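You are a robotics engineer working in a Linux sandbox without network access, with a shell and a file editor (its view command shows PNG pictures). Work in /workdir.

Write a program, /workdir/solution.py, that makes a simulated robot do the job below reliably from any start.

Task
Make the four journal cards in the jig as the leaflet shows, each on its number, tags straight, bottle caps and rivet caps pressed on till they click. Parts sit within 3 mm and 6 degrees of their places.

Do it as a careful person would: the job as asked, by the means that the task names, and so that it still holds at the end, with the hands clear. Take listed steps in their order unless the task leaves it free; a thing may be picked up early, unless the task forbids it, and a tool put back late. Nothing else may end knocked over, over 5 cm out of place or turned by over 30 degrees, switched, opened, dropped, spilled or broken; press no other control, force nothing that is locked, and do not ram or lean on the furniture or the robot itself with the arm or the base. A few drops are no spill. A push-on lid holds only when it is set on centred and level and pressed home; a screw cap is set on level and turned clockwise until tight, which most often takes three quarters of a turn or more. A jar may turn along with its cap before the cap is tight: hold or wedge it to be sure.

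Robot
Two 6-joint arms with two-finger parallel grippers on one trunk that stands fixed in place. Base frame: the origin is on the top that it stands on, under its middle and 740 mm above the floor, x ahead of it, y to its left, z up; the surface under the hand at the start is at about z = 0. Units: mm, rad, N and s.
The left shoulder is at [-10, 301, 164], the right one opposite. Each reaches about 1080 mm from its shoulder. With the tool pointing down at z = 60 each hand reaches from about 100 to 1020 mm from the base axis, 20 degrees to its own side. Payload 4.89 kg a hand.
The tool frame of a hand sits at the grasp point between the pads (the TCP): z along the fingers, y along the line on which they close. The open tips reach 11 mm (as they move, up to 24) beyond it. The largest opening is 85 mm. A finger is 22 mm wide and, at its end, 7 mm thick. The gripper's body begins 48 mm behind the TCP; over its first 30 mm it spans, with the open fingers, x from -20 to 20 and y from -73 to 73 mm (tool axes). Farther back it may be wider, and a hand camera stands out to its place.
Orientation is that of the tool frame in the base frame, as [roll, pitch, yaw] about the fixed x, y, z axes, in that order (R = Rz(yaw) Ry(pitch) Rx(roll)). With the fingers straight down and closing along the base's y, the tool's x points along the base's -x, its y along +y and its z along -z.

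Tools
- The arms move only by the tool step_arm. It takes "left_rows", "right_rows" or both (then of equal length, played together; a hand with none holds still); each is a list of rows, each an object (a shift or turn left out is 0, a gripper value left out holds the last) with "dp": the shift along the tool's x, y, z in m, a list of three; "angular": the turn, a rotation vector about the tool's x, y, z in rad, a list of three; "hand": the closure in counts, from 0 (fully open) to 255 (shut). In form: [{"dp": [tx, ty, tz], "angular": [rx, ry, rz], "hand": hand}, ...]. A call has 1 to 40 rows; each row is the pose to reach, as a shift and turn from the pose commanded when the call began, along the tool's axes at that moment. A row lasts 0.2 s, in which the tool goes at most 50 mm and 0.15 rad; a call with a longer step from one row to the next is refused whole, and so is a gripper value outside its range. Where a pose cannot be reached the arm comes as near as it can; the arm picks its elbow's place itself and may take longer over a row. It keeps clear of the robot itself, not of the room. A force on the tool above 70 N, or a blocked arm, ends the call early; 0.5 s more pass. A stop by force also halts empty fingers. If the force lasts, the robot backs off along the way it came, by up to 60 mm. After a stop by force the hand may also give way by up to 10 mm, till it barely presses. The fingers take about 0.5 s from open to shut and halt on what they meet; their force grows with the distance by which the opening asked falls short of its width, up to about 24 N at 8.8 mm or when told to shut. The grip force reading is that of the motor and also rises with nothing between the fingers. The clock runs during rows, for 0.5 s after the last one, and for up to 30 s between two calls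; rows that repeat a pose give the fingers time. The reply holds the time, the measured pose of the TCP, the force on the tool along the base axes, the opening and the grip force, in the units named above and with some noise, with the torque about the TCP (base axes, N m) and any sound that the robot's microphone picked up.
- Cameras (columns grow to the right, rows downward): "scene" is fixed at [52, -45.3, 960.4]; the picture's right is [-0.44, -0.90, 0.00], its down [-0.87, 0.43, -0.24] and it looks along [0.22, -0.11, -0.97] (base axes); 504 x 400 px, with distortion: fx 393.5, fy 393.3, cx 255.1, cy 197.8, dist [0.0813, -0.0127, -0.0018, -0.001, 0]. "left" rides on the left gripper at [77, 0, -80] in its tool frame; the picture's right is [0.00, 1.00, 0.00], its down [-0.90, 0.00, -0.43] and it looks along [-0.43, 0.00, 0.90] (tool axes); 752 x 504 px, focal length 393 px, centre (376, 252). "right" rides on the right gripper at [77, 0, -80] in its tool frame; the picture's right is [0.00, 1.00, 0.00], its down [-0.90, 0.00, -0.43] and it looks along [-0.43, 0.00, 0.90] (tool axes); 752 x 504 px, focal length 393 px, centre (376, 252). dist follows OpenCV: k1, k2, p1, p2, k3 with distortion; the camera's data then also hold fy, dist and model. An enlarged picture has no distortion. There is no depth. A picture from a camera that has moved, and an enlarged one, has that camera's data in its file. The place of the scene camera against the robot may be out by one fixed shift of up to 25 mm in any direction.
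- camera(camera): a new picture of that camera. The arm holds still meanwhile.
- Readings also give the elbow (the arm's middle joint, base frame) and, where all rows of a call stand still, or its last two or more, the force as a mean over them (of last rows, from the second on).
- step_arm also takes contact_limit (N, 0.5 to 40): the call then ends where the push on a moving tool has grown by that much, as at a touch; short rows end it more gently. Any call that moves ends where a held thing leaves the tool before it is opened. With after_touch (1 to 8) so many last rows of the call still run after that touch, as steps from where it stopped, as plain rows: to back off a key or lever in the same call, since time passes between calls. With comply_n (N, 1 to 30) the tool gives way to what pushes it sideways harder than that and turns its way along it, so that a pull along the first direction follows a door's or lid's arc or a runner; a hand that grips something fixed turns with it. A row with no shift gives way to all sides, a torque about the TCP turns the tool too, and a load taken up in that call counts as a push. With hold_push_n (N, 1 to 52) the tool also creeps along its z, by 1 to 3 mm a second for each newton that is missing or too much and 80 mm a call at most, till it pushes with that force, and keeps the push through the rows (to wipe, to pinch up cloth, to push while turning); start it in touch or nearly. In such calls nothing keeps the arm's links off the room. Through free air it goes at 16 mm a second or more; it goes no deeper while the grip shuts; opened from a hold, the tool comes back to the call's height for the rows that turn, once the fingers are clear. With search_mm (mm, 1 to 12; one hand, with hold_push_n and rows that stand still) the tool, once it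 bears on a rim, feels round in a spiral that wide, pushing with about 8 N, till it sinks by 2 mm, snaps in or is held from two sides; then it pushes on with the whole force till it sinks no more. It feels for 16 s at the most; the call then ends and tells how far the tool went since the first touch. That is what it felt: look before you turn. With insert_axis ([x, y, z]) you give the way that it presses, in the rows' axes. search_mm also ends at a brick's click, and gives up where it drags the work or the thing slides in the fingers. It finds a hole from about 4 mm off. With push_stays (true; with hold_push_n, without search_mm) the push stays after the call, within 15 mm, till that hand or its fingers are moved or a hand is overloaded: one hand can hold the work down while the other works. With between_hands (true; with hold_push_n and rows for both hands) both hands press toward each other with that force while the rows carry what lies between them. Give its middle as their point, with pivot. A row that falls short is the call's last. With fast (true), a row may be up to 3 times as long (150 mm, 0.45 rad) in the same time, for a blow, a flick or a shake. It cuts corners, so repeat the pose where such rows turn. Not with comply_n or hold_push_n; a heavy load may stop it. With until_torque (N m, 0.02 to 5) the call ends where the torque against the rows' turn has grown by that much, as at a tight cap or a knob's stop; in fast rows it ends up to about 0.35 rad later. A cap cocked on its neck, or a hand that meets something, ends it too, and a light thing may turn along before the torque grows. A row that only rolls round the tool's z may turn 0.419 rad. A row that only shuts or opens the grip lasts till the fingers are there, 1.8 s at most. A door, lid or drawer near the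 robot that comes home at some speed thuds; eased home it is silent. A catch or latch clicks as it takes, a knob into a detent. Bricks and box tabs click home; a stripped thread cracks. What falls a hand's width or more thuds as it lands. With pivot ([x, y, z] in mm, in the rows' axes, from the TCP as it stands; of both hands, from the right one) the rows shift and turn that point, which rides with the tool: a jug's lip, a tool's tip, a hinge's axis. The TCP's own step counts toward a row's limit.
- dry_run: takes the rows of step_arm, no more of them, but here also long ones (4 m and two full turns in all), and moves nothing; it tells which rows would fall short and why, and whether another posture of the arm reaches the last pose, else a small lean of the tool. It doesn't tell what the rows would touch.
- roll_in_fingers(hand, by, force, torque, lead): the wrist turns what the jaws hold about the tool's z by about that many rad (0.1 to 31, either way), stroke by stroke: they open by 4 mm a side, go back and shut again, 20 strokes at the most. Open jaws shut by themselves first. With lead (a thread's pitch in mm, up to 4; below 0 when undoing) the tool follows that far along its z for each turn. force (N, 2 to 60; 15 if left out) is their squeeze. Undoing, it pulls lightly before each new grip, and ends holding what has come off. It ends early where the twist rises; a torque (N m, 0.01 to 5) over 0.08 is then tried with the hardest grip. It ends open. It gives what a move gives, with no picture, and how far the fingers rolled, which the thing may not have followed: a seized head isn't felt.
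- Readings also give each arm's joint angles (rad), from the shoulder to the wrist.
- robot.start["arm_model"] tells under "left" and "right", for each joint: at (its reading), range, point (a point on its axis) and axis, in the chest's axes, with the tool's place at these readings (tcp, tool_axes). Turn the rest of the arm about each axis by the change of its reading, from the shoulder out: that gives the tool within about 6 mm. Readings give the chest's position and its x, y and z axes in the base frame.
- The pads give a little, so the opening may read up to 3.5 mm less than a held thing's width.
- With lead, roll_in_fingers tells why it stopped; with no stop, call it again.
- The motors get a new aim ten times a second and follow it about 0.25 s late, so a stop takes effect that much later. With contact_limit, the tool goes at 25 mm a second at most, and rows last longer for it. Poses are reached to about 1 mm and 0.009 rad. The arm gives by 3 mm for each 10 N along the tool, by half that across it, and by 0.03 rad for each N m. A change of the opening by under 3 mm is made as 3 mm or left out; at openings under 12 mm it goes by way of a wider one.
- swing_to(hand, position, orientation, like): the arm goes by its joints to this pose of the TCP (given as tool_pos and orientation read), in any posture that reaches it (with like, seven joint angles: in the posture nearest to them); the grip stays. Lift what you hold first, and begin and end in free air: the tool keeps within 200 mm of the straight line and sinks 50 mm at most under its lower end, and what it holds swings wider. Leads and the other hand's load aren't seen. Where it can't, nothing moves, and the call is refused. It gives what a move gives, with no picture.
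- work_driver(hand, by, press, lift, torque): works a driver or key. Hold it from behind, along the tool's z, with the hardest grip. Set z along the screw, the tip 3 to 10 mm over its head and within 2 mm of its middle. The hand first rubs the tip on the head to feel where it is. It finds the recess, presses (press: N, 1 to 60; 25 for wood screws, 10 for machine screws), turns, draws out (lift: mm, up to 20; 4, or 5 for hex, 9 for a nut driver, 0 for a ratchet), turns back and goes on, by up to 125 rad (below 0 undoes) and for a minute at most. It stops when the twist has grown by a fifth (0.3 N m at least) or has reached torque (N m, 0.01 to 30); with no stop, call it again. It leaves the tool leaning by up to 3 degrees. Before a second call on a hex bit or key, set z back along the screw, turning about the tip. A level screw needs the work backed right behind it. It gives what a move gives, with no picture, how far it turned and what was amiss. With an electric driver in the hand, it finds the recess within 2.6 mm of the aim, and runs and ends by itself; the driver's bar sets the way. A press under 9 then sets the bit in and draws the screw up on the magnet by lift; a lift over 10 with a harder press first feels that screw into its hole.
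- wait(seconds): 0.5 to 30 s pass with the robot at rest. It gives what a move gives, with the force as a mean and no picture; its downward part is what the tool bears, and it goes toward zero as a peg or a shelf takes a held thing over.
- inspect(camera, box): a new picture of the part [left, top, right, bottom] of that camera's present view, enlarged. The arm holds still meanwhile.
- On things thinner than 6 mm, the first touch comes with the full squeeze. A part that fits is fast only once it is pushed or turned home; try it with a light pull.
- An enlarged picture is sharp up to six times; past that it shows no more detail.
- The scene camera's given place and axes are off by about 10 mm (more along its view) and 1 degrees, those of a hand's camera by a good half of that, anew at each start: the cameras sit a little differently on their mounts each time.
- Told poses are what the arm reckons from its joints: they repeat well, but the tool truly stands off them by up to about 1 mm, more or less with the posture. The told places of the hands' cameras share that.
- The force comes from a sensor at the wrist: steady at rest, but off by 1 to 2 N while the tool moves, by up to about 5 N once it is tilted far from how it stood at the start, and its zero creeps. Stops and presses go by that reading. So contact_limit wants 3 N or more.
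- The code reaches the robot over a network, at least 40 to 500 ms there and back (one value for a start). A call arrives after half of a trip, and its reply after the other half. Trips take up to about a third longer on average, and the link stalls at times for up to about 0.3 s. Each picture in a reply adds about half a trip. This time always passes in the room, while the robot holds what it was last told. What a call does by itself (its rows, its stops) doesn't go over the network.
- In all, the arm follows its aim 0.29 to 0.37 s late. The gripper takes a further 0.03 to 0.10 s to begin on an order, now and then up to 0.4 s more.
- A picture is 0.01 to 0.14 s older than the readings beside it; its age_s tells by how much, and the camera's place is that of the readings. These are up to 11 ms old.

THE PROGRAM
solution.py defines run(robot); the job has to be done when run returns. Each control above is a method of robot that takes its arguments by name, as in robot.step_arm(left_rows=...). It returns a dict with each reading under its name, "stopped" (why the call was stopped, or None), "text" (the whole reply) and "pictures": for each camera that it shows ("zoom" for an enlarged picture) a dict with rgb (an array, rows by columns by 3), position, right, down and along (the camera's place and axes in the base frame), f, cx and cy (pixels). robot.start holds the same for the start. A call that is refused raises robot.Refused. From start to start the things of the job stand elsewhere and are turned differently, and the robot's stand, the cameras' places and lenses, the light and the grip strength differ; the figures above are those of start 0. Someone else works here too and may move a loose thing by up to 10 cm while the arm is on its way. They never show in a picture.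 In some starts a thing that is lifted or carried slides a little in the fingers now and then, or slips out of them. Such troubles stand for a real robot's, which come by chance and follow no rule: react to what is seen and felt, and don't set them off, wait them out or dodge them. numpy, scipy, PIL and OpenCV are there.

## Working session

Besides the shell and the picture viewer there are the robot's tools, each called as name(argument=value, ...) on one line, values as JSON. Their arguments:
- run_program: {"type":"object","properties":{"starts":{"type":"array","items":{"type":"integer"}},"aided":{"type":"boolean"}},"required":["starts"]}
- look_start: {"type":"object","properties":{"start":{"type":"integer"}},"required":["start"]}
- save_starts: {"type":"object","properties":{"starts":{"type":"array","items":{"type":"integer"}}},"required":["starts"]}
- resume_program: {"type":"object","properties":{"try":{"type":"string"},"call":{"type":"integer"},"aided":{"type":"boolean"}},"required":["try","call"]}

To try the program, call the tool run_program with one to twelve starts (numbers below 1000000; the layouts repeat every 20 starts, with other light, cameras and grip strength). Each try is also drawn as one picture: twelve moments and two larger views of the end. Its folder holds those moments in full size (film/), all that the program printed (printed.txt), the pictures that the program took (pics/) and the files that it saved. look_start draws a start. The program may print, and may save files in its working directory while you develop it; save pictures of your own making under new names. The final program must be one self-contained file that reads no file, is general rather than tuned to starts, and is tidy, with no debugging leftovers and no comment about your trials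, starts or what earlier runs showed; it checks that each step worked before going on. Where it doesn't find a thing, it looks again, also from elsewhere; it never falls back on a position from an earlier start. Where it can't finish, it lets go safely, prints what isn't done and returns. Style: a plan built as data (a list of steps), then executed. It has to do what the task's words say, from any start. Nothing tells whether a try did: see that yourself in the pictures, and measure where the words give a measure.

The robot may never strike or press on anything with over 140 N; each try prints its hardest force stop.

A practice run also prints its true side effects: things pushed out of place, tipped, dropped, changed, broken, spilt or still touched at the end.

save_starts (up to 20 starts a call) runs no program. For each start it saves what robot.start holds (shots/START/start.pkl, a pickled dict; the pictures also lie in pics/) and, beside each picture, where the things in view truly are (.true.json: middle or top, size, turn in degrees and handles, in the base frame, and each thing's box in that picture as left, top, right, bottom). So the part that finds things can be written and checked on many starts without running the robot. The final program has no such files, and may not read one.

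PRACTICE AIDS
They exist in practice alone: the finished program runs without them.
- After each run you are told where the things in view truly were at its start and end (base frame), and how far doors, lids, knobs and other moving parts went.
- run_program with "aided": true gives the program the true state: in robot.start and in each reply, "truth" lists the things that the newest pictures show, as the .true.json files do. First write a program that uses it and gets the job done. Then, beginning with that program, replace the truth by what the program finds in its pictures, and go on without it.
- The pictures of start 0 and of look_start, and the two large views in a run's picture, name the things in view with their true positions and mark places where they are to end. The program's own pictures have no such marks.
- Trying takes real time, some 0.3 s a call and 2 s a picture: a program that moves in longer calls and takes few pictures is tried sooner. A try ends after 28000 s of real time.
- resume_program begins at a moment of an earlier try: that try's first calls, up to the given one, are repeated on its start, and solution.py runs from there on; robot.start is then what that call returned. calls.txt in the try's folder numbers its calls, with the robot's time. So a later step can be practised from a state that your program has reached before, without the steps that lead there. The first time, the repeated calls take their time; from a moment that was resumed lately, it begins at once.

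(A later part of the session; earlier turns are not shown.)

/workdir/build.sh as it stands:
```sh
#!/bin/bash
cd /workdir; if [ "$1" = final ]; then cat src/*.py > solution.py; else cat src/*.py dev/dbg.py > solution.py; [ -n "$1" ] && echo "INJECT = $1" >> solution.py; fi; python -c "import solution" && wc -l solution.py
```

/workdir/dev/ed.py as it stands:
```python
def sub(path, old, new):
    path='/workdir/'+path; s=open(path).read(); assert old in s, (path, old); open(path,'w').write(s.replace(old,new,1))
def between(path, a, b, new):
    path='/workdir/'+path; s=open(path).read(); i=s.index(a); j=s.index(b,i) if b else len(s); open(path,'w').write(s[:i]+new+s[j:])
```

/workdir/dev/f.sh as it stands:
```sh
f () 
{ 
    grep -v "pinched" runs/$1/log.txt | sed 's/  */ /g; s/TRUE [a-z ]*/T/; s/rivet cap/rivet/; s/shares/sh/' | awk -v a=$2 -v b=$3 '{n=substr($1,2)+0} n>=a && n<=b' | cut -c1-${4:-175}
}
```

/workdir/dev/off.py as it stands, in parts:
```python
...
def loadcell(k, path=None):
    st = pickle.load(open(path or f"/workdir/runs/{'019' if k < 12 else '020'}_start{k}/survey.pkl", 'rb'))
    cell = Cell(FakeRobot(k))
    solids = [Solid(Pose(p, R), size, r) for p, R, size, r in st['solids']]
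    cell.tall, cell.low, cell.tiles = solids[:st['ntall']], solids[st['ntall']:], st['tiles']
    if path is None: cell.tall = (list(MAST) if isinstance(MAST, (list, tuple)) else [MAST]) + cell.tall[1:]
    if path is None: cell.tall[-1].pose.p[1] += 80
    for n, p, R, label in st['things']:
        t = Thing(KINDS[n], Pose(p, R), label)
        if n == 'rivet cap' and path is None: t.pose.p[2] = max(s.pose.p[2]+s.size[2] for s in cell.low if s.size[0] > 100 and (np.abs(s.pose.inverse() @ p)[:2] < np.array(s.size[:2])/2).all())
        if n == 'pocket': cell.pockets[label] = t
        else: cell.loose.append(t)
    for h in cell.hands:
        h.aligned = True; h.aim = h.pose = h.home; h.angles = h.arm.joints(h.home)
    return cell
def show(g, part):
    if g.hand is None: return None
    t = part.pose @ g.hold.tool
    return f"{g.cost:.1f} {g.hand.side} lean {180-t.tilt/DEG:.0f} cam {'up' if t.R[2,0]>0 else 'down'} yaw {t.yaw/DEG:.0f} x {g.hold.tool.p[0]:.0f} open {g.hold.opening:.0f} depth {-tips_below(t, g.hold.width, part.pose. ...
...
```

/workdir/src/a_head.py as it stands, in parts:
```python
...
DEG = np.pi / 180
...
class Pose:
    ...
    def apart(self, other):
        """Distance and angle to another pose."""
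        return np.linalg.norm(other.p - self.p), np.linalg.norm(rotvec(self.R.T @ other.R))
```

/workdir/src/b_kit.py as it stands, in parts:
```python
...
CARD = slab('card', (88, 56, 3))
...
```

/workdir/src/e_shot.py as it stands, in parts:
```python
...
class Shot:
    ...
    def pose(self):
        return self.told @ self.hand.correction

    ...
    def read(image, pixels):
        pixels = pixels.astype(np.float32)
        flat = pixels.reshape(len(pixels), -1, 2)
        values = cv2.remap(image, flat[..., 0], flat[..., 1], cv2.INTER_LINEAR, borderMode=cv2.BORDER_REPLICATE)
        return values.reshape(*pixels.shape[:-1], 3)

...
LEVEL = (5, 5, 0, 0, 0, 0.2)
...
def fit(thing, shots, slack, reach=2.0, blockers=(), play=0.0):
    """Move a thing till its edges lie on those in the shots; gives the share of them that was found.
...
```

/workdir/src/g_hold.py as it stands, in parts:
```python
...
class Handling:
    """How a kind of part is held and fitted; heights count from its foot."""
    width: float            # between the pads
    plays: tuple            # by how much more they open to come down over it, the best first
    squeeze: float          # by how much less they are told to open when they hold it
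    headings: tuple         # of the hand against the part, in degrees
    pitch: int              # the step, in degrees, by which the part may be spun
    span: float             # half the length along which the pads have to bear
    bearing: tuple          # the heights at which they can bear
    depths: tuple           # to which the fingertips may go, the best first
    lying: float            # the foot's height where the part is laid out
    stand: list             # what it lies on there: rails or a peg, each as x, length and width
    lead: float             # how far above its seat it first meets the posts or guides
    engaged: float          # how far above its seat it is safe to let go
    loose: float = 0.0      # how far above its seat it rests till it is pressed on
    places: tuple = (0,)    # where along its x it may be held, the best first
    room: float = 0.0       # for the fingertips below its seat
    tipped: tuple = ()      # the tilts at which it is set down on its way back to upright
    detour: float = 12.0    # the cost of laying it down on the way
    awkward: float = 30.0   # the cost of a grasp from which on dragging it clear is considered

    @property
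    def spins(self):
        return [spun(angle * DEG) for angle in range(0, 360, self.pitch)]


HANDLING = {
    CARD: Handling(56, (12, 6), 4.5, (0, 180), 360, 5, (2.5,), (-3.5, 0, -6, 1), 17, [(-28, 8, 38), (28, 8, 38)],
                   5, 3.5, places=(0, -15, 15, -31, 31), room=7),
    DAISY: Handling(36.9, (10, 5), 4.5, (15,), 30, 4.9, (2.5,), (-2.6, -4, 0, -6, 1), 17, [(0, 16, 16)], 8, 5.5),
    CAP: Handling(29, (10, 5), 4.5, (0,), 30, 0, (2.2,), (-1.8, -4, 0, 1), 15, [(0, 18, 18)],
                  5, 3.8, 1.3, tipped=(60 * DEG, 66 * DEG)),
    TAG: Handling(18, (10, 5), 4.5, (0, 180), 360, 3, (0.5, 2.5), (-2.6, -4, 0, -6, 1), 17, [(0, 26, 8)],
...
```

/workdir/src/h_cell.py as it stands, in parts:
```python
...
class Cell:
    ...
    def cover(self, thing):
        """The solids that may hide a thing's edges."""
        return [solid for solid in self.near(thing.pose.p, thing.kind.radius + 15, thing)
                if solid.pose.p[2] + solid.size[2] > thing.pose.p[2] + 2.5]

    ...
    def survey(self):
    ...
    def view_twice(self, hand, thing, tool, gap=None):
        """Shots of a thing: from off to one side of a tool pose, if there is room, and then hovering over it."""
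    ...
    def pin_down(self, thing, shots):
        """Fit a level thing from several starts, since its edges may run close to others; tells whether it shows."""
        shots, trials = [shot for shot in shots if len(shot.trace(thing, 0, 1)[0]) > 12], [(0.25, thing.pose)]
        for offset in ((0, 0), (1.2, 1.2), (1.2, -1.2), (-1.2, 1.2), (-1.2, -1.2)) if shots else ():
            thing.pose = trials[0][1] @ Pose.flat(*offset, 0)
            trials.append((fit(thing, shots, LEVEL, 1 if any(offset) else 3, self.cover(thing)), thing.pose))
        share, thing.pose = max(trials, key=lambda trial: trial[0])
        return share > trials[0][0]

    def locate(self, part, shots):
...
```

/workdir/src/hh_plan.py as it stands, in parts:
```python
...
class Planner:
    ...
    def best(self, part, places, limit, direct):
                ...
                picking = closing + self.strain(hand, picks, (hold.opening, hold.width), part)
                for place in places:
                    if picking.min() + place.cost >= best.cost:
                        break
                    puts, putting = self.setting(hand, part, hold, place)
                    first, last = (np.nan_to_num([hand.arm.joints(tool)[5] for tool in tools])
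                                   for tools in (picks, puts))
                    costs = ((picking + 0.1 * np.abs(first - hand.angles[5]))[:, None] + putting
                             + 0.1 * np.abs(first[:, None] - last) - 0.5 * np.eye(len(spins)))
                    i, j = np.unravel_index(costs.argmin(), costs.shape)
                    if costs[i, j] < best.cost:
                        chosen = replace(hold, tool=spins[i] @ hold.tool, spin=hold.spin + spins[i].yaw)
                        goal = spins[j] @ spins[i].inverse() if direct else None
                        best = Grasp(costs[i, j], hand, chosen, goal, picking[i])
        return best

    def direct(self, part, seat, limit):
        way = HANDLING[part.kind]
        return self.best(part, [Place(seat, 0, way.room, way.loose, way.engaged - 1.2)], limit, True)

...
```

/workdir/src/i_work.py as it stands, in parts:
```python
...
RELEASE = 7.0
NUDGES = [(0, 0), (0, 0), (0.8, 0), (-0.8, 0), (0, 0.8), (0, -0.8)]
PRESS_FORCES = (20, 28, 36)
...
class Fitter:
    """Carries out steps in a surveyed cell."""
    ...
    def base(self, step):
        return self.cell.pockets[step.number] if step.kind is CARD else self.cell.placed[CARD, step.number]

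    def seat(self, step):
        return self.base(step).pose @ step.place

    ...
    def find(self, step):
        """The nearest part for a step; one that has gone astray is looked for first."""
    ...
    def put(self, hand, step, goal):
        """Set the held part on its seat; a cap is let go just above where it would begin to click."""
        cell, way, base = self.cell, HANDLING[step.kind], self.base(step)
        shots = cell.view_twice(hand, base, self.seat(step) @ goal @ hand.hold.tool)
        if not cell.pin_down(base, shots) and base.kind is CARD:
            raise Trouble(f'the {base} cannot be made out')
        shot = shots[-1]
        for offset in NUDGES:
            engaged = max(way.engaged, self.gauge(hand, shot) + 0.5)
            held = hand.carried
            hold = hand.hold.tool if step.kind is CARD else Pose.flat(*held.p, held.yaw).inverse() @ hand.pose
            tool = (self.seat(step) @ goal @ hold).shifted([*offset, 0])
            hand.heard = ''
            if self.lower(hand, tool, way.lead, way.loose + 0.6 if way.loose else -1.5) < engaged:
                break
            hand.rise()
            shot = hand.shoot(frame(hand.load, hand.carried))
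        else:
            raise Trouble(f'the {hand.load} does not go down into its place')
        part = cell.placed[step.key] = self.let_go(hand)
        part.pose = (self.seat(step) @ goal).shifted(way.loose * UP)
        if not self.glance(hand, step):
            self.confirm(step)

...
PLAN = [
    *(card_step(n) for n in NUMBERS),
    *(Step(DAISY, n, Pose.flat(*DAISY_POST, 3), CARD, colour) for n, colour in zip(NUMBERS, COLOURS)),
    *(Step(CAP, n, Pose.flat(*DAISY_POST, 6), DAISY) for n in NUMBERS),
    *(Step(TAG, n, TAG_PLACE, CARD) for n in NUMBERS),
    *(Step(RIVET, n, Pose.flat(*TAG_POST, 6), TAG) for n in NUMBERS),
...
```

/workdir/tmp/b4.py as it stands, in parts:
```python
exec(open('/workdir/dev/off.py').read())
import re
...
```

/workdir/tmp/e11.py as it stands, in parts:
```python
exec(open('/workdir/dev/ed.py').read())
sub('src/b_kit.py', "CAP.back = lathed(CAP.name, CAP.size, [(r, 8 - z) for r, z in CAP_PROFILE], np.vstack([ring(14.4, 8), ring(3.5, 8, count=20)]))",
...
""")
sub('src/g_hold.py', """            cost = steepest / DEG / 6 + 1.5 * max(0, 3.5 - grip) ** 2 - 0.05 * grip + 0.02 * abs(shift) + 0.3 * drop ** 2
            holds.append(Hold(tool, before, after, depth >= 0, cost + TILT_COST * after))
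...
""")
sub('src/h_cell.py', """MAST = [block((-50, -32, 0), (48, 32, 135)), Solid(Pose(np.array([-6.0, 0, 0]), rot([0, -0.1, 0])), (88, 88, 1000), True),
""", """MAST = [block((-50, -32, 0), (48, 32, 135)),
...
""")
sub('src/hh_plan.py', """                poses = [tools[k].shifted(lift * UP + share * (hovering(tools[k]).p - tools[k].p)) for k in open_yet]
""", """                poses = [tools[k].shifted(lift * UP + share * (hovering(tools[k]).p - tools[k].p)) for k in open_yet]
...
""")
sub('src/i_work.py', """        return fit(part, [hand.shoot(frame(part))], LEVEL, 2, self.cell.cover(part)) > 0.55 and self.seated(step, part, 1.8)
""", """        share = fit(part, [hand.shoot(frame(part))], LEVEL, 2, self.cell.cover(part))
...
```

```bash
cd /workdir && cat > tmp/e12.py <<'E'
exec(open('/workdir/dev/ed.py').read())
sub('src/h_cell.py', """            trials.append((fit(thing, shots, LEVEL, 1 if any(offset) else 3, self.cover(thing)), thing.pose))
        share, thing.pose = max(trials, key=lambda trial: trial[0])
        return share > trials[0][0]
""", """            share = fit(thing, shots, LEVEL, 1 if any(offset) else 3, self.cover(thing))
            trials.append((share - 0.03 * min(thing.pose.apart(trials[0][1])[0], 2.5) ** 2, thing.pose))
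        share, thing.pose = max(trials, key=lambda trial: trial[0])
        return share > trials[0][0]
""")
sub('src/i_work.py', "NUDGES = [(0, 0), (0, 0), (0.8, 0), (-0.8, 0), (0, 0.8), (0, -0.8)]", "NUDGES = [(0.8, 0), (-0.8, 0), (0, 0.8), (0, -0.8)]")
sub('src/i_work.py', """        cell, way, base = self.cell, HANDLING[step.kind], self.base(step)
        shots = cell.view_twice(hand, base, self.seat(step) @ goal @ hand.hold.tool)
""", """        cell, way, base, earlier = self.cell, HANDLING[step.kind], self.base(step), self.seat(step)
        shots = cell.view_twice(hand, base, earlier @ goal @ hand.hold.tool)
""")
sub('src/i_work.py', "        for offset in NUDGES:\n", "        for offset in [(0, 0), (earlier.p - self.seat(step).p)[:2], *NUDGES]:\n")
sub('src/hh_plan.py', "- 0.5 * np.eye(len(spins)))", "- way.loyalty * np.eye(len(spins)))")
sub('src/g_hold.py', "    awkward: float = 30.0 ", "    loyalty: float = 0.5    # the worth of seating it turned just as it was laid out\n    awkward: float = 30.0 ")
E
python tmp/e12.py; cat > tmp/b5.py <<'E'
exec(open('/workdir/dev/off.py').read())
runs={}
for r in sorted(glob.glob('/workdir/runs/03[56]_*')): runs[int(r.split('start')[1])%20]=r
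for k in map(int,sys.argv[1].split(',')):
    cell=loadcell(k,runs[k]+'/survey.pkl'); f=Fitter(cell); out=[]
    for step in PLAN[:12]:
        part=f.find(step); seat=f.seat(step)
        if step.kind is not CARD:
            res=[]
            for b in (0.5,50):
                HANDLING[step.kind].loyalty=b
                src=f.planner.direct(part,seat,18) if b<1 else None
                if b<1:
                    g=src; res.append(show(g,part)[:38]+f' goal {g.goal.yaw/DEG:.0f}' if g.hand else None)
                    if g.hand and abs(g.goal.yaw)<0.01: break
                else:
                    HANDLING[step.kind].loyalty=3; g=f.planner.direct(part,seat,18); res.append(show(g,part)[:38]+f' goal {g.goal.yaw/DEG:.0f}' if g.hand else None)
            if len(res)>1: out.append(f'  {step}: {res}')
        cell.loose.remove(part); part.pose=seat; cell.placed[step.key]=part
    print(k); print('\n'.join(out)) if out else None
E
python tmp/b5.py 0,1,2,3,4,5,6,7,8,9 > tmp/p0.txt 2>&1 & python tmp/b5.py 10,11,12,13,14,15,16,17,18,19 > tmp/p1.txt 2>&1; wait; cat tmp/p0.txt tmp/p1.txt | cut -c1-170
```

```text
0
1
2
3
4
  daisy on card 3: ['2.9 left lean 0 cam down yaw 41 x 0 op goal 30', '2.9 left lean 0 cam down yaw 41 x 0 op goal 30']
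5
  daisy on card 3: ['3.4 right lean 6 cam up yaw 140 x 2 op goal 60', '2.6 right lean 6 cam down yaw 20 x -1  goal 0']
6
  daisy on card 3: [None, None]
7
8
  daisy on card 3: ['5.2 right lean 6 cam up yaw 99 x 2 ope goal 90', '3.8 right lean 6 cam down yaw 9 x -1 o goal 0']
9
  daisy on card 3: ['3.1 right lean 6 cam up yaw 136 x 2 op goal 60', '2.0 right lean 6 cam down yaw 16 x -1  goal 0']
10
  daisy on card 3: ['3.7 right lean 6 cam up yaw 105 x 2 op goal 90', '1.4 right lean 6 cam down yaw 15 x -1  goal 0']
11
  daisy on card 3: ['3.8 right lean 6 cam up yaw 105 x 2 op goal 90', '1.4 right lean 6 cam down yaw 15 x -1  goal 0']
12
13
  daisy on card 3: ['4.7 right lean 6 cam up yaw 106 x 2 op goal 90', '3.3 right lean 6 cam down yaw 16 x -1  goal 0']
14
  daisy on card 3: ['3.8 right lean 6 cam up yaw 105 x 2 op goal 90', '1.4 right lean 6 cam down yaw 15 x -1  goal 0']
15
  daisy on card 3: ['0.7 left lean 0 cam up yaw 43 x 0 open goal 30', '-1.5 left lean 0 cam up yaw 73 x 0 ope goal -0']
16
  daisy on card 3: ['3.3 left lean 0 cam down yaw 54 x 0 op goal 30', '3.3 left lean 0 cam down yaw 54 x 0 op goal 30']
17
18
19
```

```bash
cd /workdir && cat > tmp/e13.py <<'E'
exec(open('/workdir/dev/ed.py').read())
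sub('src/g_hold.py', "17, [(0, 16, 16)], 8, 5.5),", "17, [(0, 16, 16)],\n                    8, 5.5, loyalty=3),")
sub('src/g_hold.py', "5, 3.8, 1.3, tipped=(60 * DEG, 66 * DEG)),", "5, 3.8, 1.3, tipped=(60 * DEG, 66 * DEG), loyalty=2),")
E
python tmp/e13.py; . dev/f.sh; f 036_start104 537 679 200 | grep -v "feel\|base \|seated" | head -50
```

```text
[537 928s] == rivet on card 9 
[542 937s] locate True rivet [ 528.83 -445.99 -0. ] yaw -0.9 tilt 0.0 was [ 528.73 -443.24 4. ] sh [0.79, 0.79, 0.53] 52 shots [137, 138] T[528.0, -446.0, 5.0] yaw 47.0 tilt 0
[542 937s] choose left cost 6.4 lean 24 cam up yaw -21 depth -0.0 at -6 open 21 grounded RELAY 0>0 [ 528.83 -445.99 -0. ] cpu 10.3
[546 953s] locate True rivet [ 528.57 -446.16 -0. ] yaw -0.9 tilt 0.0 was [ 528.83 -445.99 -0. ] sh [0.94, 0.94, 0.8] 52 shots [139, 140] T[528.0, -446.0, 5.0] yaw 47.0 tilt 0
[551 965s] landing [150. -45.94 0.47] yaw 100.0 tilt 0.0
[564 1000s] locate True rivet [150.75 -46.69 -0. ] yaw 100.2 tilt 0.0 was [149.49 -46.01 0.38] sh [0.96, 0.96, 0.57] 52 shots [141, 142] T[150.0, -46.0, 5.0] yaw 148.0 tilt 0
[564 1000s] choose left cost -0.7 lean 0 cam down yaw 60 depth -0.0 at 0 open 21 grounded direct [150.75 -46.69 -0. ] cpu 0.2
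[568 1006s] locate True rivet [150.31 -46.44 -0. ] yaw 100.2 tilt 0.0 was [150.75 -46.69 -0. ] sh [0.95, 0.95, 0.66] 52 shots [143, 144] T[150.0, -46.0, 5.0] yaw 148.0 tilt 0
[578 1025s] STOP stopped in row 9 (left hand): the held thing left the tool; the commanded pose is now the measured one
[578 1025s] !! TROUBLE Dropped the rivet is not in the fingers | gap 5.9 at [199.3 -96.8 90.3]
[578 1025s] !! TROUBLE Dropped the rivet is not in the fingers | gap 5.9 at [199.3 -96.8 90.3]
[578 1025s] !! TROUBLE Dropped the rivet is not in the fingers | gap 5.9 at [199.3 -96.8 90.3]
[578 1025s] !! TROUBLE Dropped the rivet is not in the fingers | gap 5.9 at [199.3 -96.8 90.3]
[585 1038s] locate True rivet [201.22 -95.83 10. ] yaw -90.3 tilt 180.0 was [200.75 -95.8 0. ] sh [0.89, 0.89, 0.69] 52 shots [146, 147] T[200.0, -96.0, 5.0] yaw -79.0 tilt 180
[585 1038s] search found rivet [201.22 -95.83 10. ] yaw -90.3 tilt 180.0 T[200.0, -96.0, 5.0] yaw -79.0 tilt 180 shot 147
[585 1038s] choose left cost 45.5 lean 37 cam down yaw 120 depth -10.0 at -13 open 21 grounded RELAY 180>90 [201.22 -95.83 10. ] cpu 8.4
[589 1054s] locate True rivet [200.45 -94.74 10. ] yaw -90.3 tilt 180.0 was [201.22 -95.83 10. ] sh [0.93, 0.93, 0.72] 52 shots [148, 149] T[200.0, -96.0, 5.0] yaw -79.0 tilt 180
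[594 1065s] !! TROUBLE Trouble the fingers did not close squarely on the rivet | gap 20.6 at [192.8 -81.6 25.5]
[595 1067s] choose right cost 46.1 lean 45 cam up yaw -80 depth -10.0 at -15 open 21 grounded RELAY 180>90 [200.45 -94.74 10. ] cpu 9.0
[601 1089s] locate False rivet [200.45 -94.74 10. ] yaw -90.3 tilt 180.0 was [200.45 -94.74 10. ] sh [0.31, 0.29, 0.28] 384 shots [150, 151] T[140.0, -78.0, 5.0] yaw -78.0 tilt 180
[601 1089s] !! TROUBLE Trouble the rivet is not where it was | gap 20.6 at [188.4 -24. 82.3]
[607 1115s] locate True rivet [140.13 -78.3 10. ] yaw -178.1 tilt 180.0 was [139.38 -80.03 0. ] sh [0.96, 0.96, 0.58] 52 shots [153, 154] T[140.0, -78.0, 5.0] yaw -78.0 tilt 180
[607 1115s] search found rivet [140.13 -78.3 10. ] yaw -178.1 tilt 180.0 T[140.0, -78.0, 5.0] yaw -78.0 tilt 180 shot 154
[607 1115s] choose right cost 45.6 lean 45 cam up yaw -168 depth -10.0 at -15 open 21 grounded RELAY 180>90 [140.13 -78.3 10. ] cpu 10.6
[611 1134s] locate True rivet [140.34 -78.48 10. ] yaw -178.1 tilt 180.0 was [140.13 -78.3 10. ] sh [0.88, 0.88, 0.79] 52 shots [155, 156] T[140.0, -78.0, 5.0] yaw -78.0 tilt 180
[618 1148s] landing [ 470. -100.94 9.41] yaw 0.0 tilt 90.0
[627 1178s] locate True rivet [471.74 -99.29 6.5 ] yaw 87.7 tilt 90.0 was [ 469.7 -100.14 9.29] sh [0.94, 0.94, 0.94] 52 shots [157, 158] T[472.0, -105.0, 7.0] yaw -178.0 tilt 90
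[627 1178s] choose right cost 16.2 lean 37 cam up yaw 92 depth -6.5 at -20 open 21 grounded RELAY 90>22 [471.74 -99.29 6.5 ] cpu 6.8
[631 1192s] locate True rivet [ 471.74 -100.01 8. ] yaw 96.3 tilt 90.0 was [471.74 -99.29 6.5 ] sh [0.93, 0.92, 0.92] 52 shots [159, 160] T[472.0, -105.0, 7.0] yaw -178.0 tilt 90
[640 1208s] landing [ 470.33 -224.1 4.79] yaw -100.0 tilt 22.0
[653 1240s] locate True rivet [ 470.5 -225.06 -0. ] yaw -100.3 tilt 0.0 was [ 470.69 -224.51 5.03] sh [0.95, 0.95, 0.6] 52 shots [161, 162] T[471.0, -225.0, 5.0] yaw 155.0 tilt 0
[653 1240s] choose right cost -0.6 lean 0 cam down yaw -160 depth -0.0 at 0 open 21 grounded direct [ 470.5 -225.06 -0. ] cpu 0.3
[657 1245s] locate True rivet [ 470.7 -225. -0. ] yaw -100.3 tilt 0.0 was [ 470.5 -225.06 -0. ] sh [0.93, 0.93, 0.69] 52 shots [163, 164] T[471.0, -225.0, 5.0] yaw 155.0 tilt 0
[670 1265s] gauge d_tool [-0.2 0.47 0. ] rot [ 0. 0. -0.17] sh [0.95, 0.95, 0.61, 0.6, 0.6] shot 166 carried [ 274.42 -225.06 57.8 ] yaw -90.2 tilt 0.4 T[274.0, -226.0, 63.0] yaw 165.0 tilt 0
[679 1279s] heard snap
```

```bash
cd /workdir && ./build.sh "{'card': .15, 'daisy': .2, 'bottle cap': .3, 'tag': .3, 'rivet cap': .15}" && rm -rf src_v36pre && cp -r src src_v37
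```

```text
2176 solution.py
```

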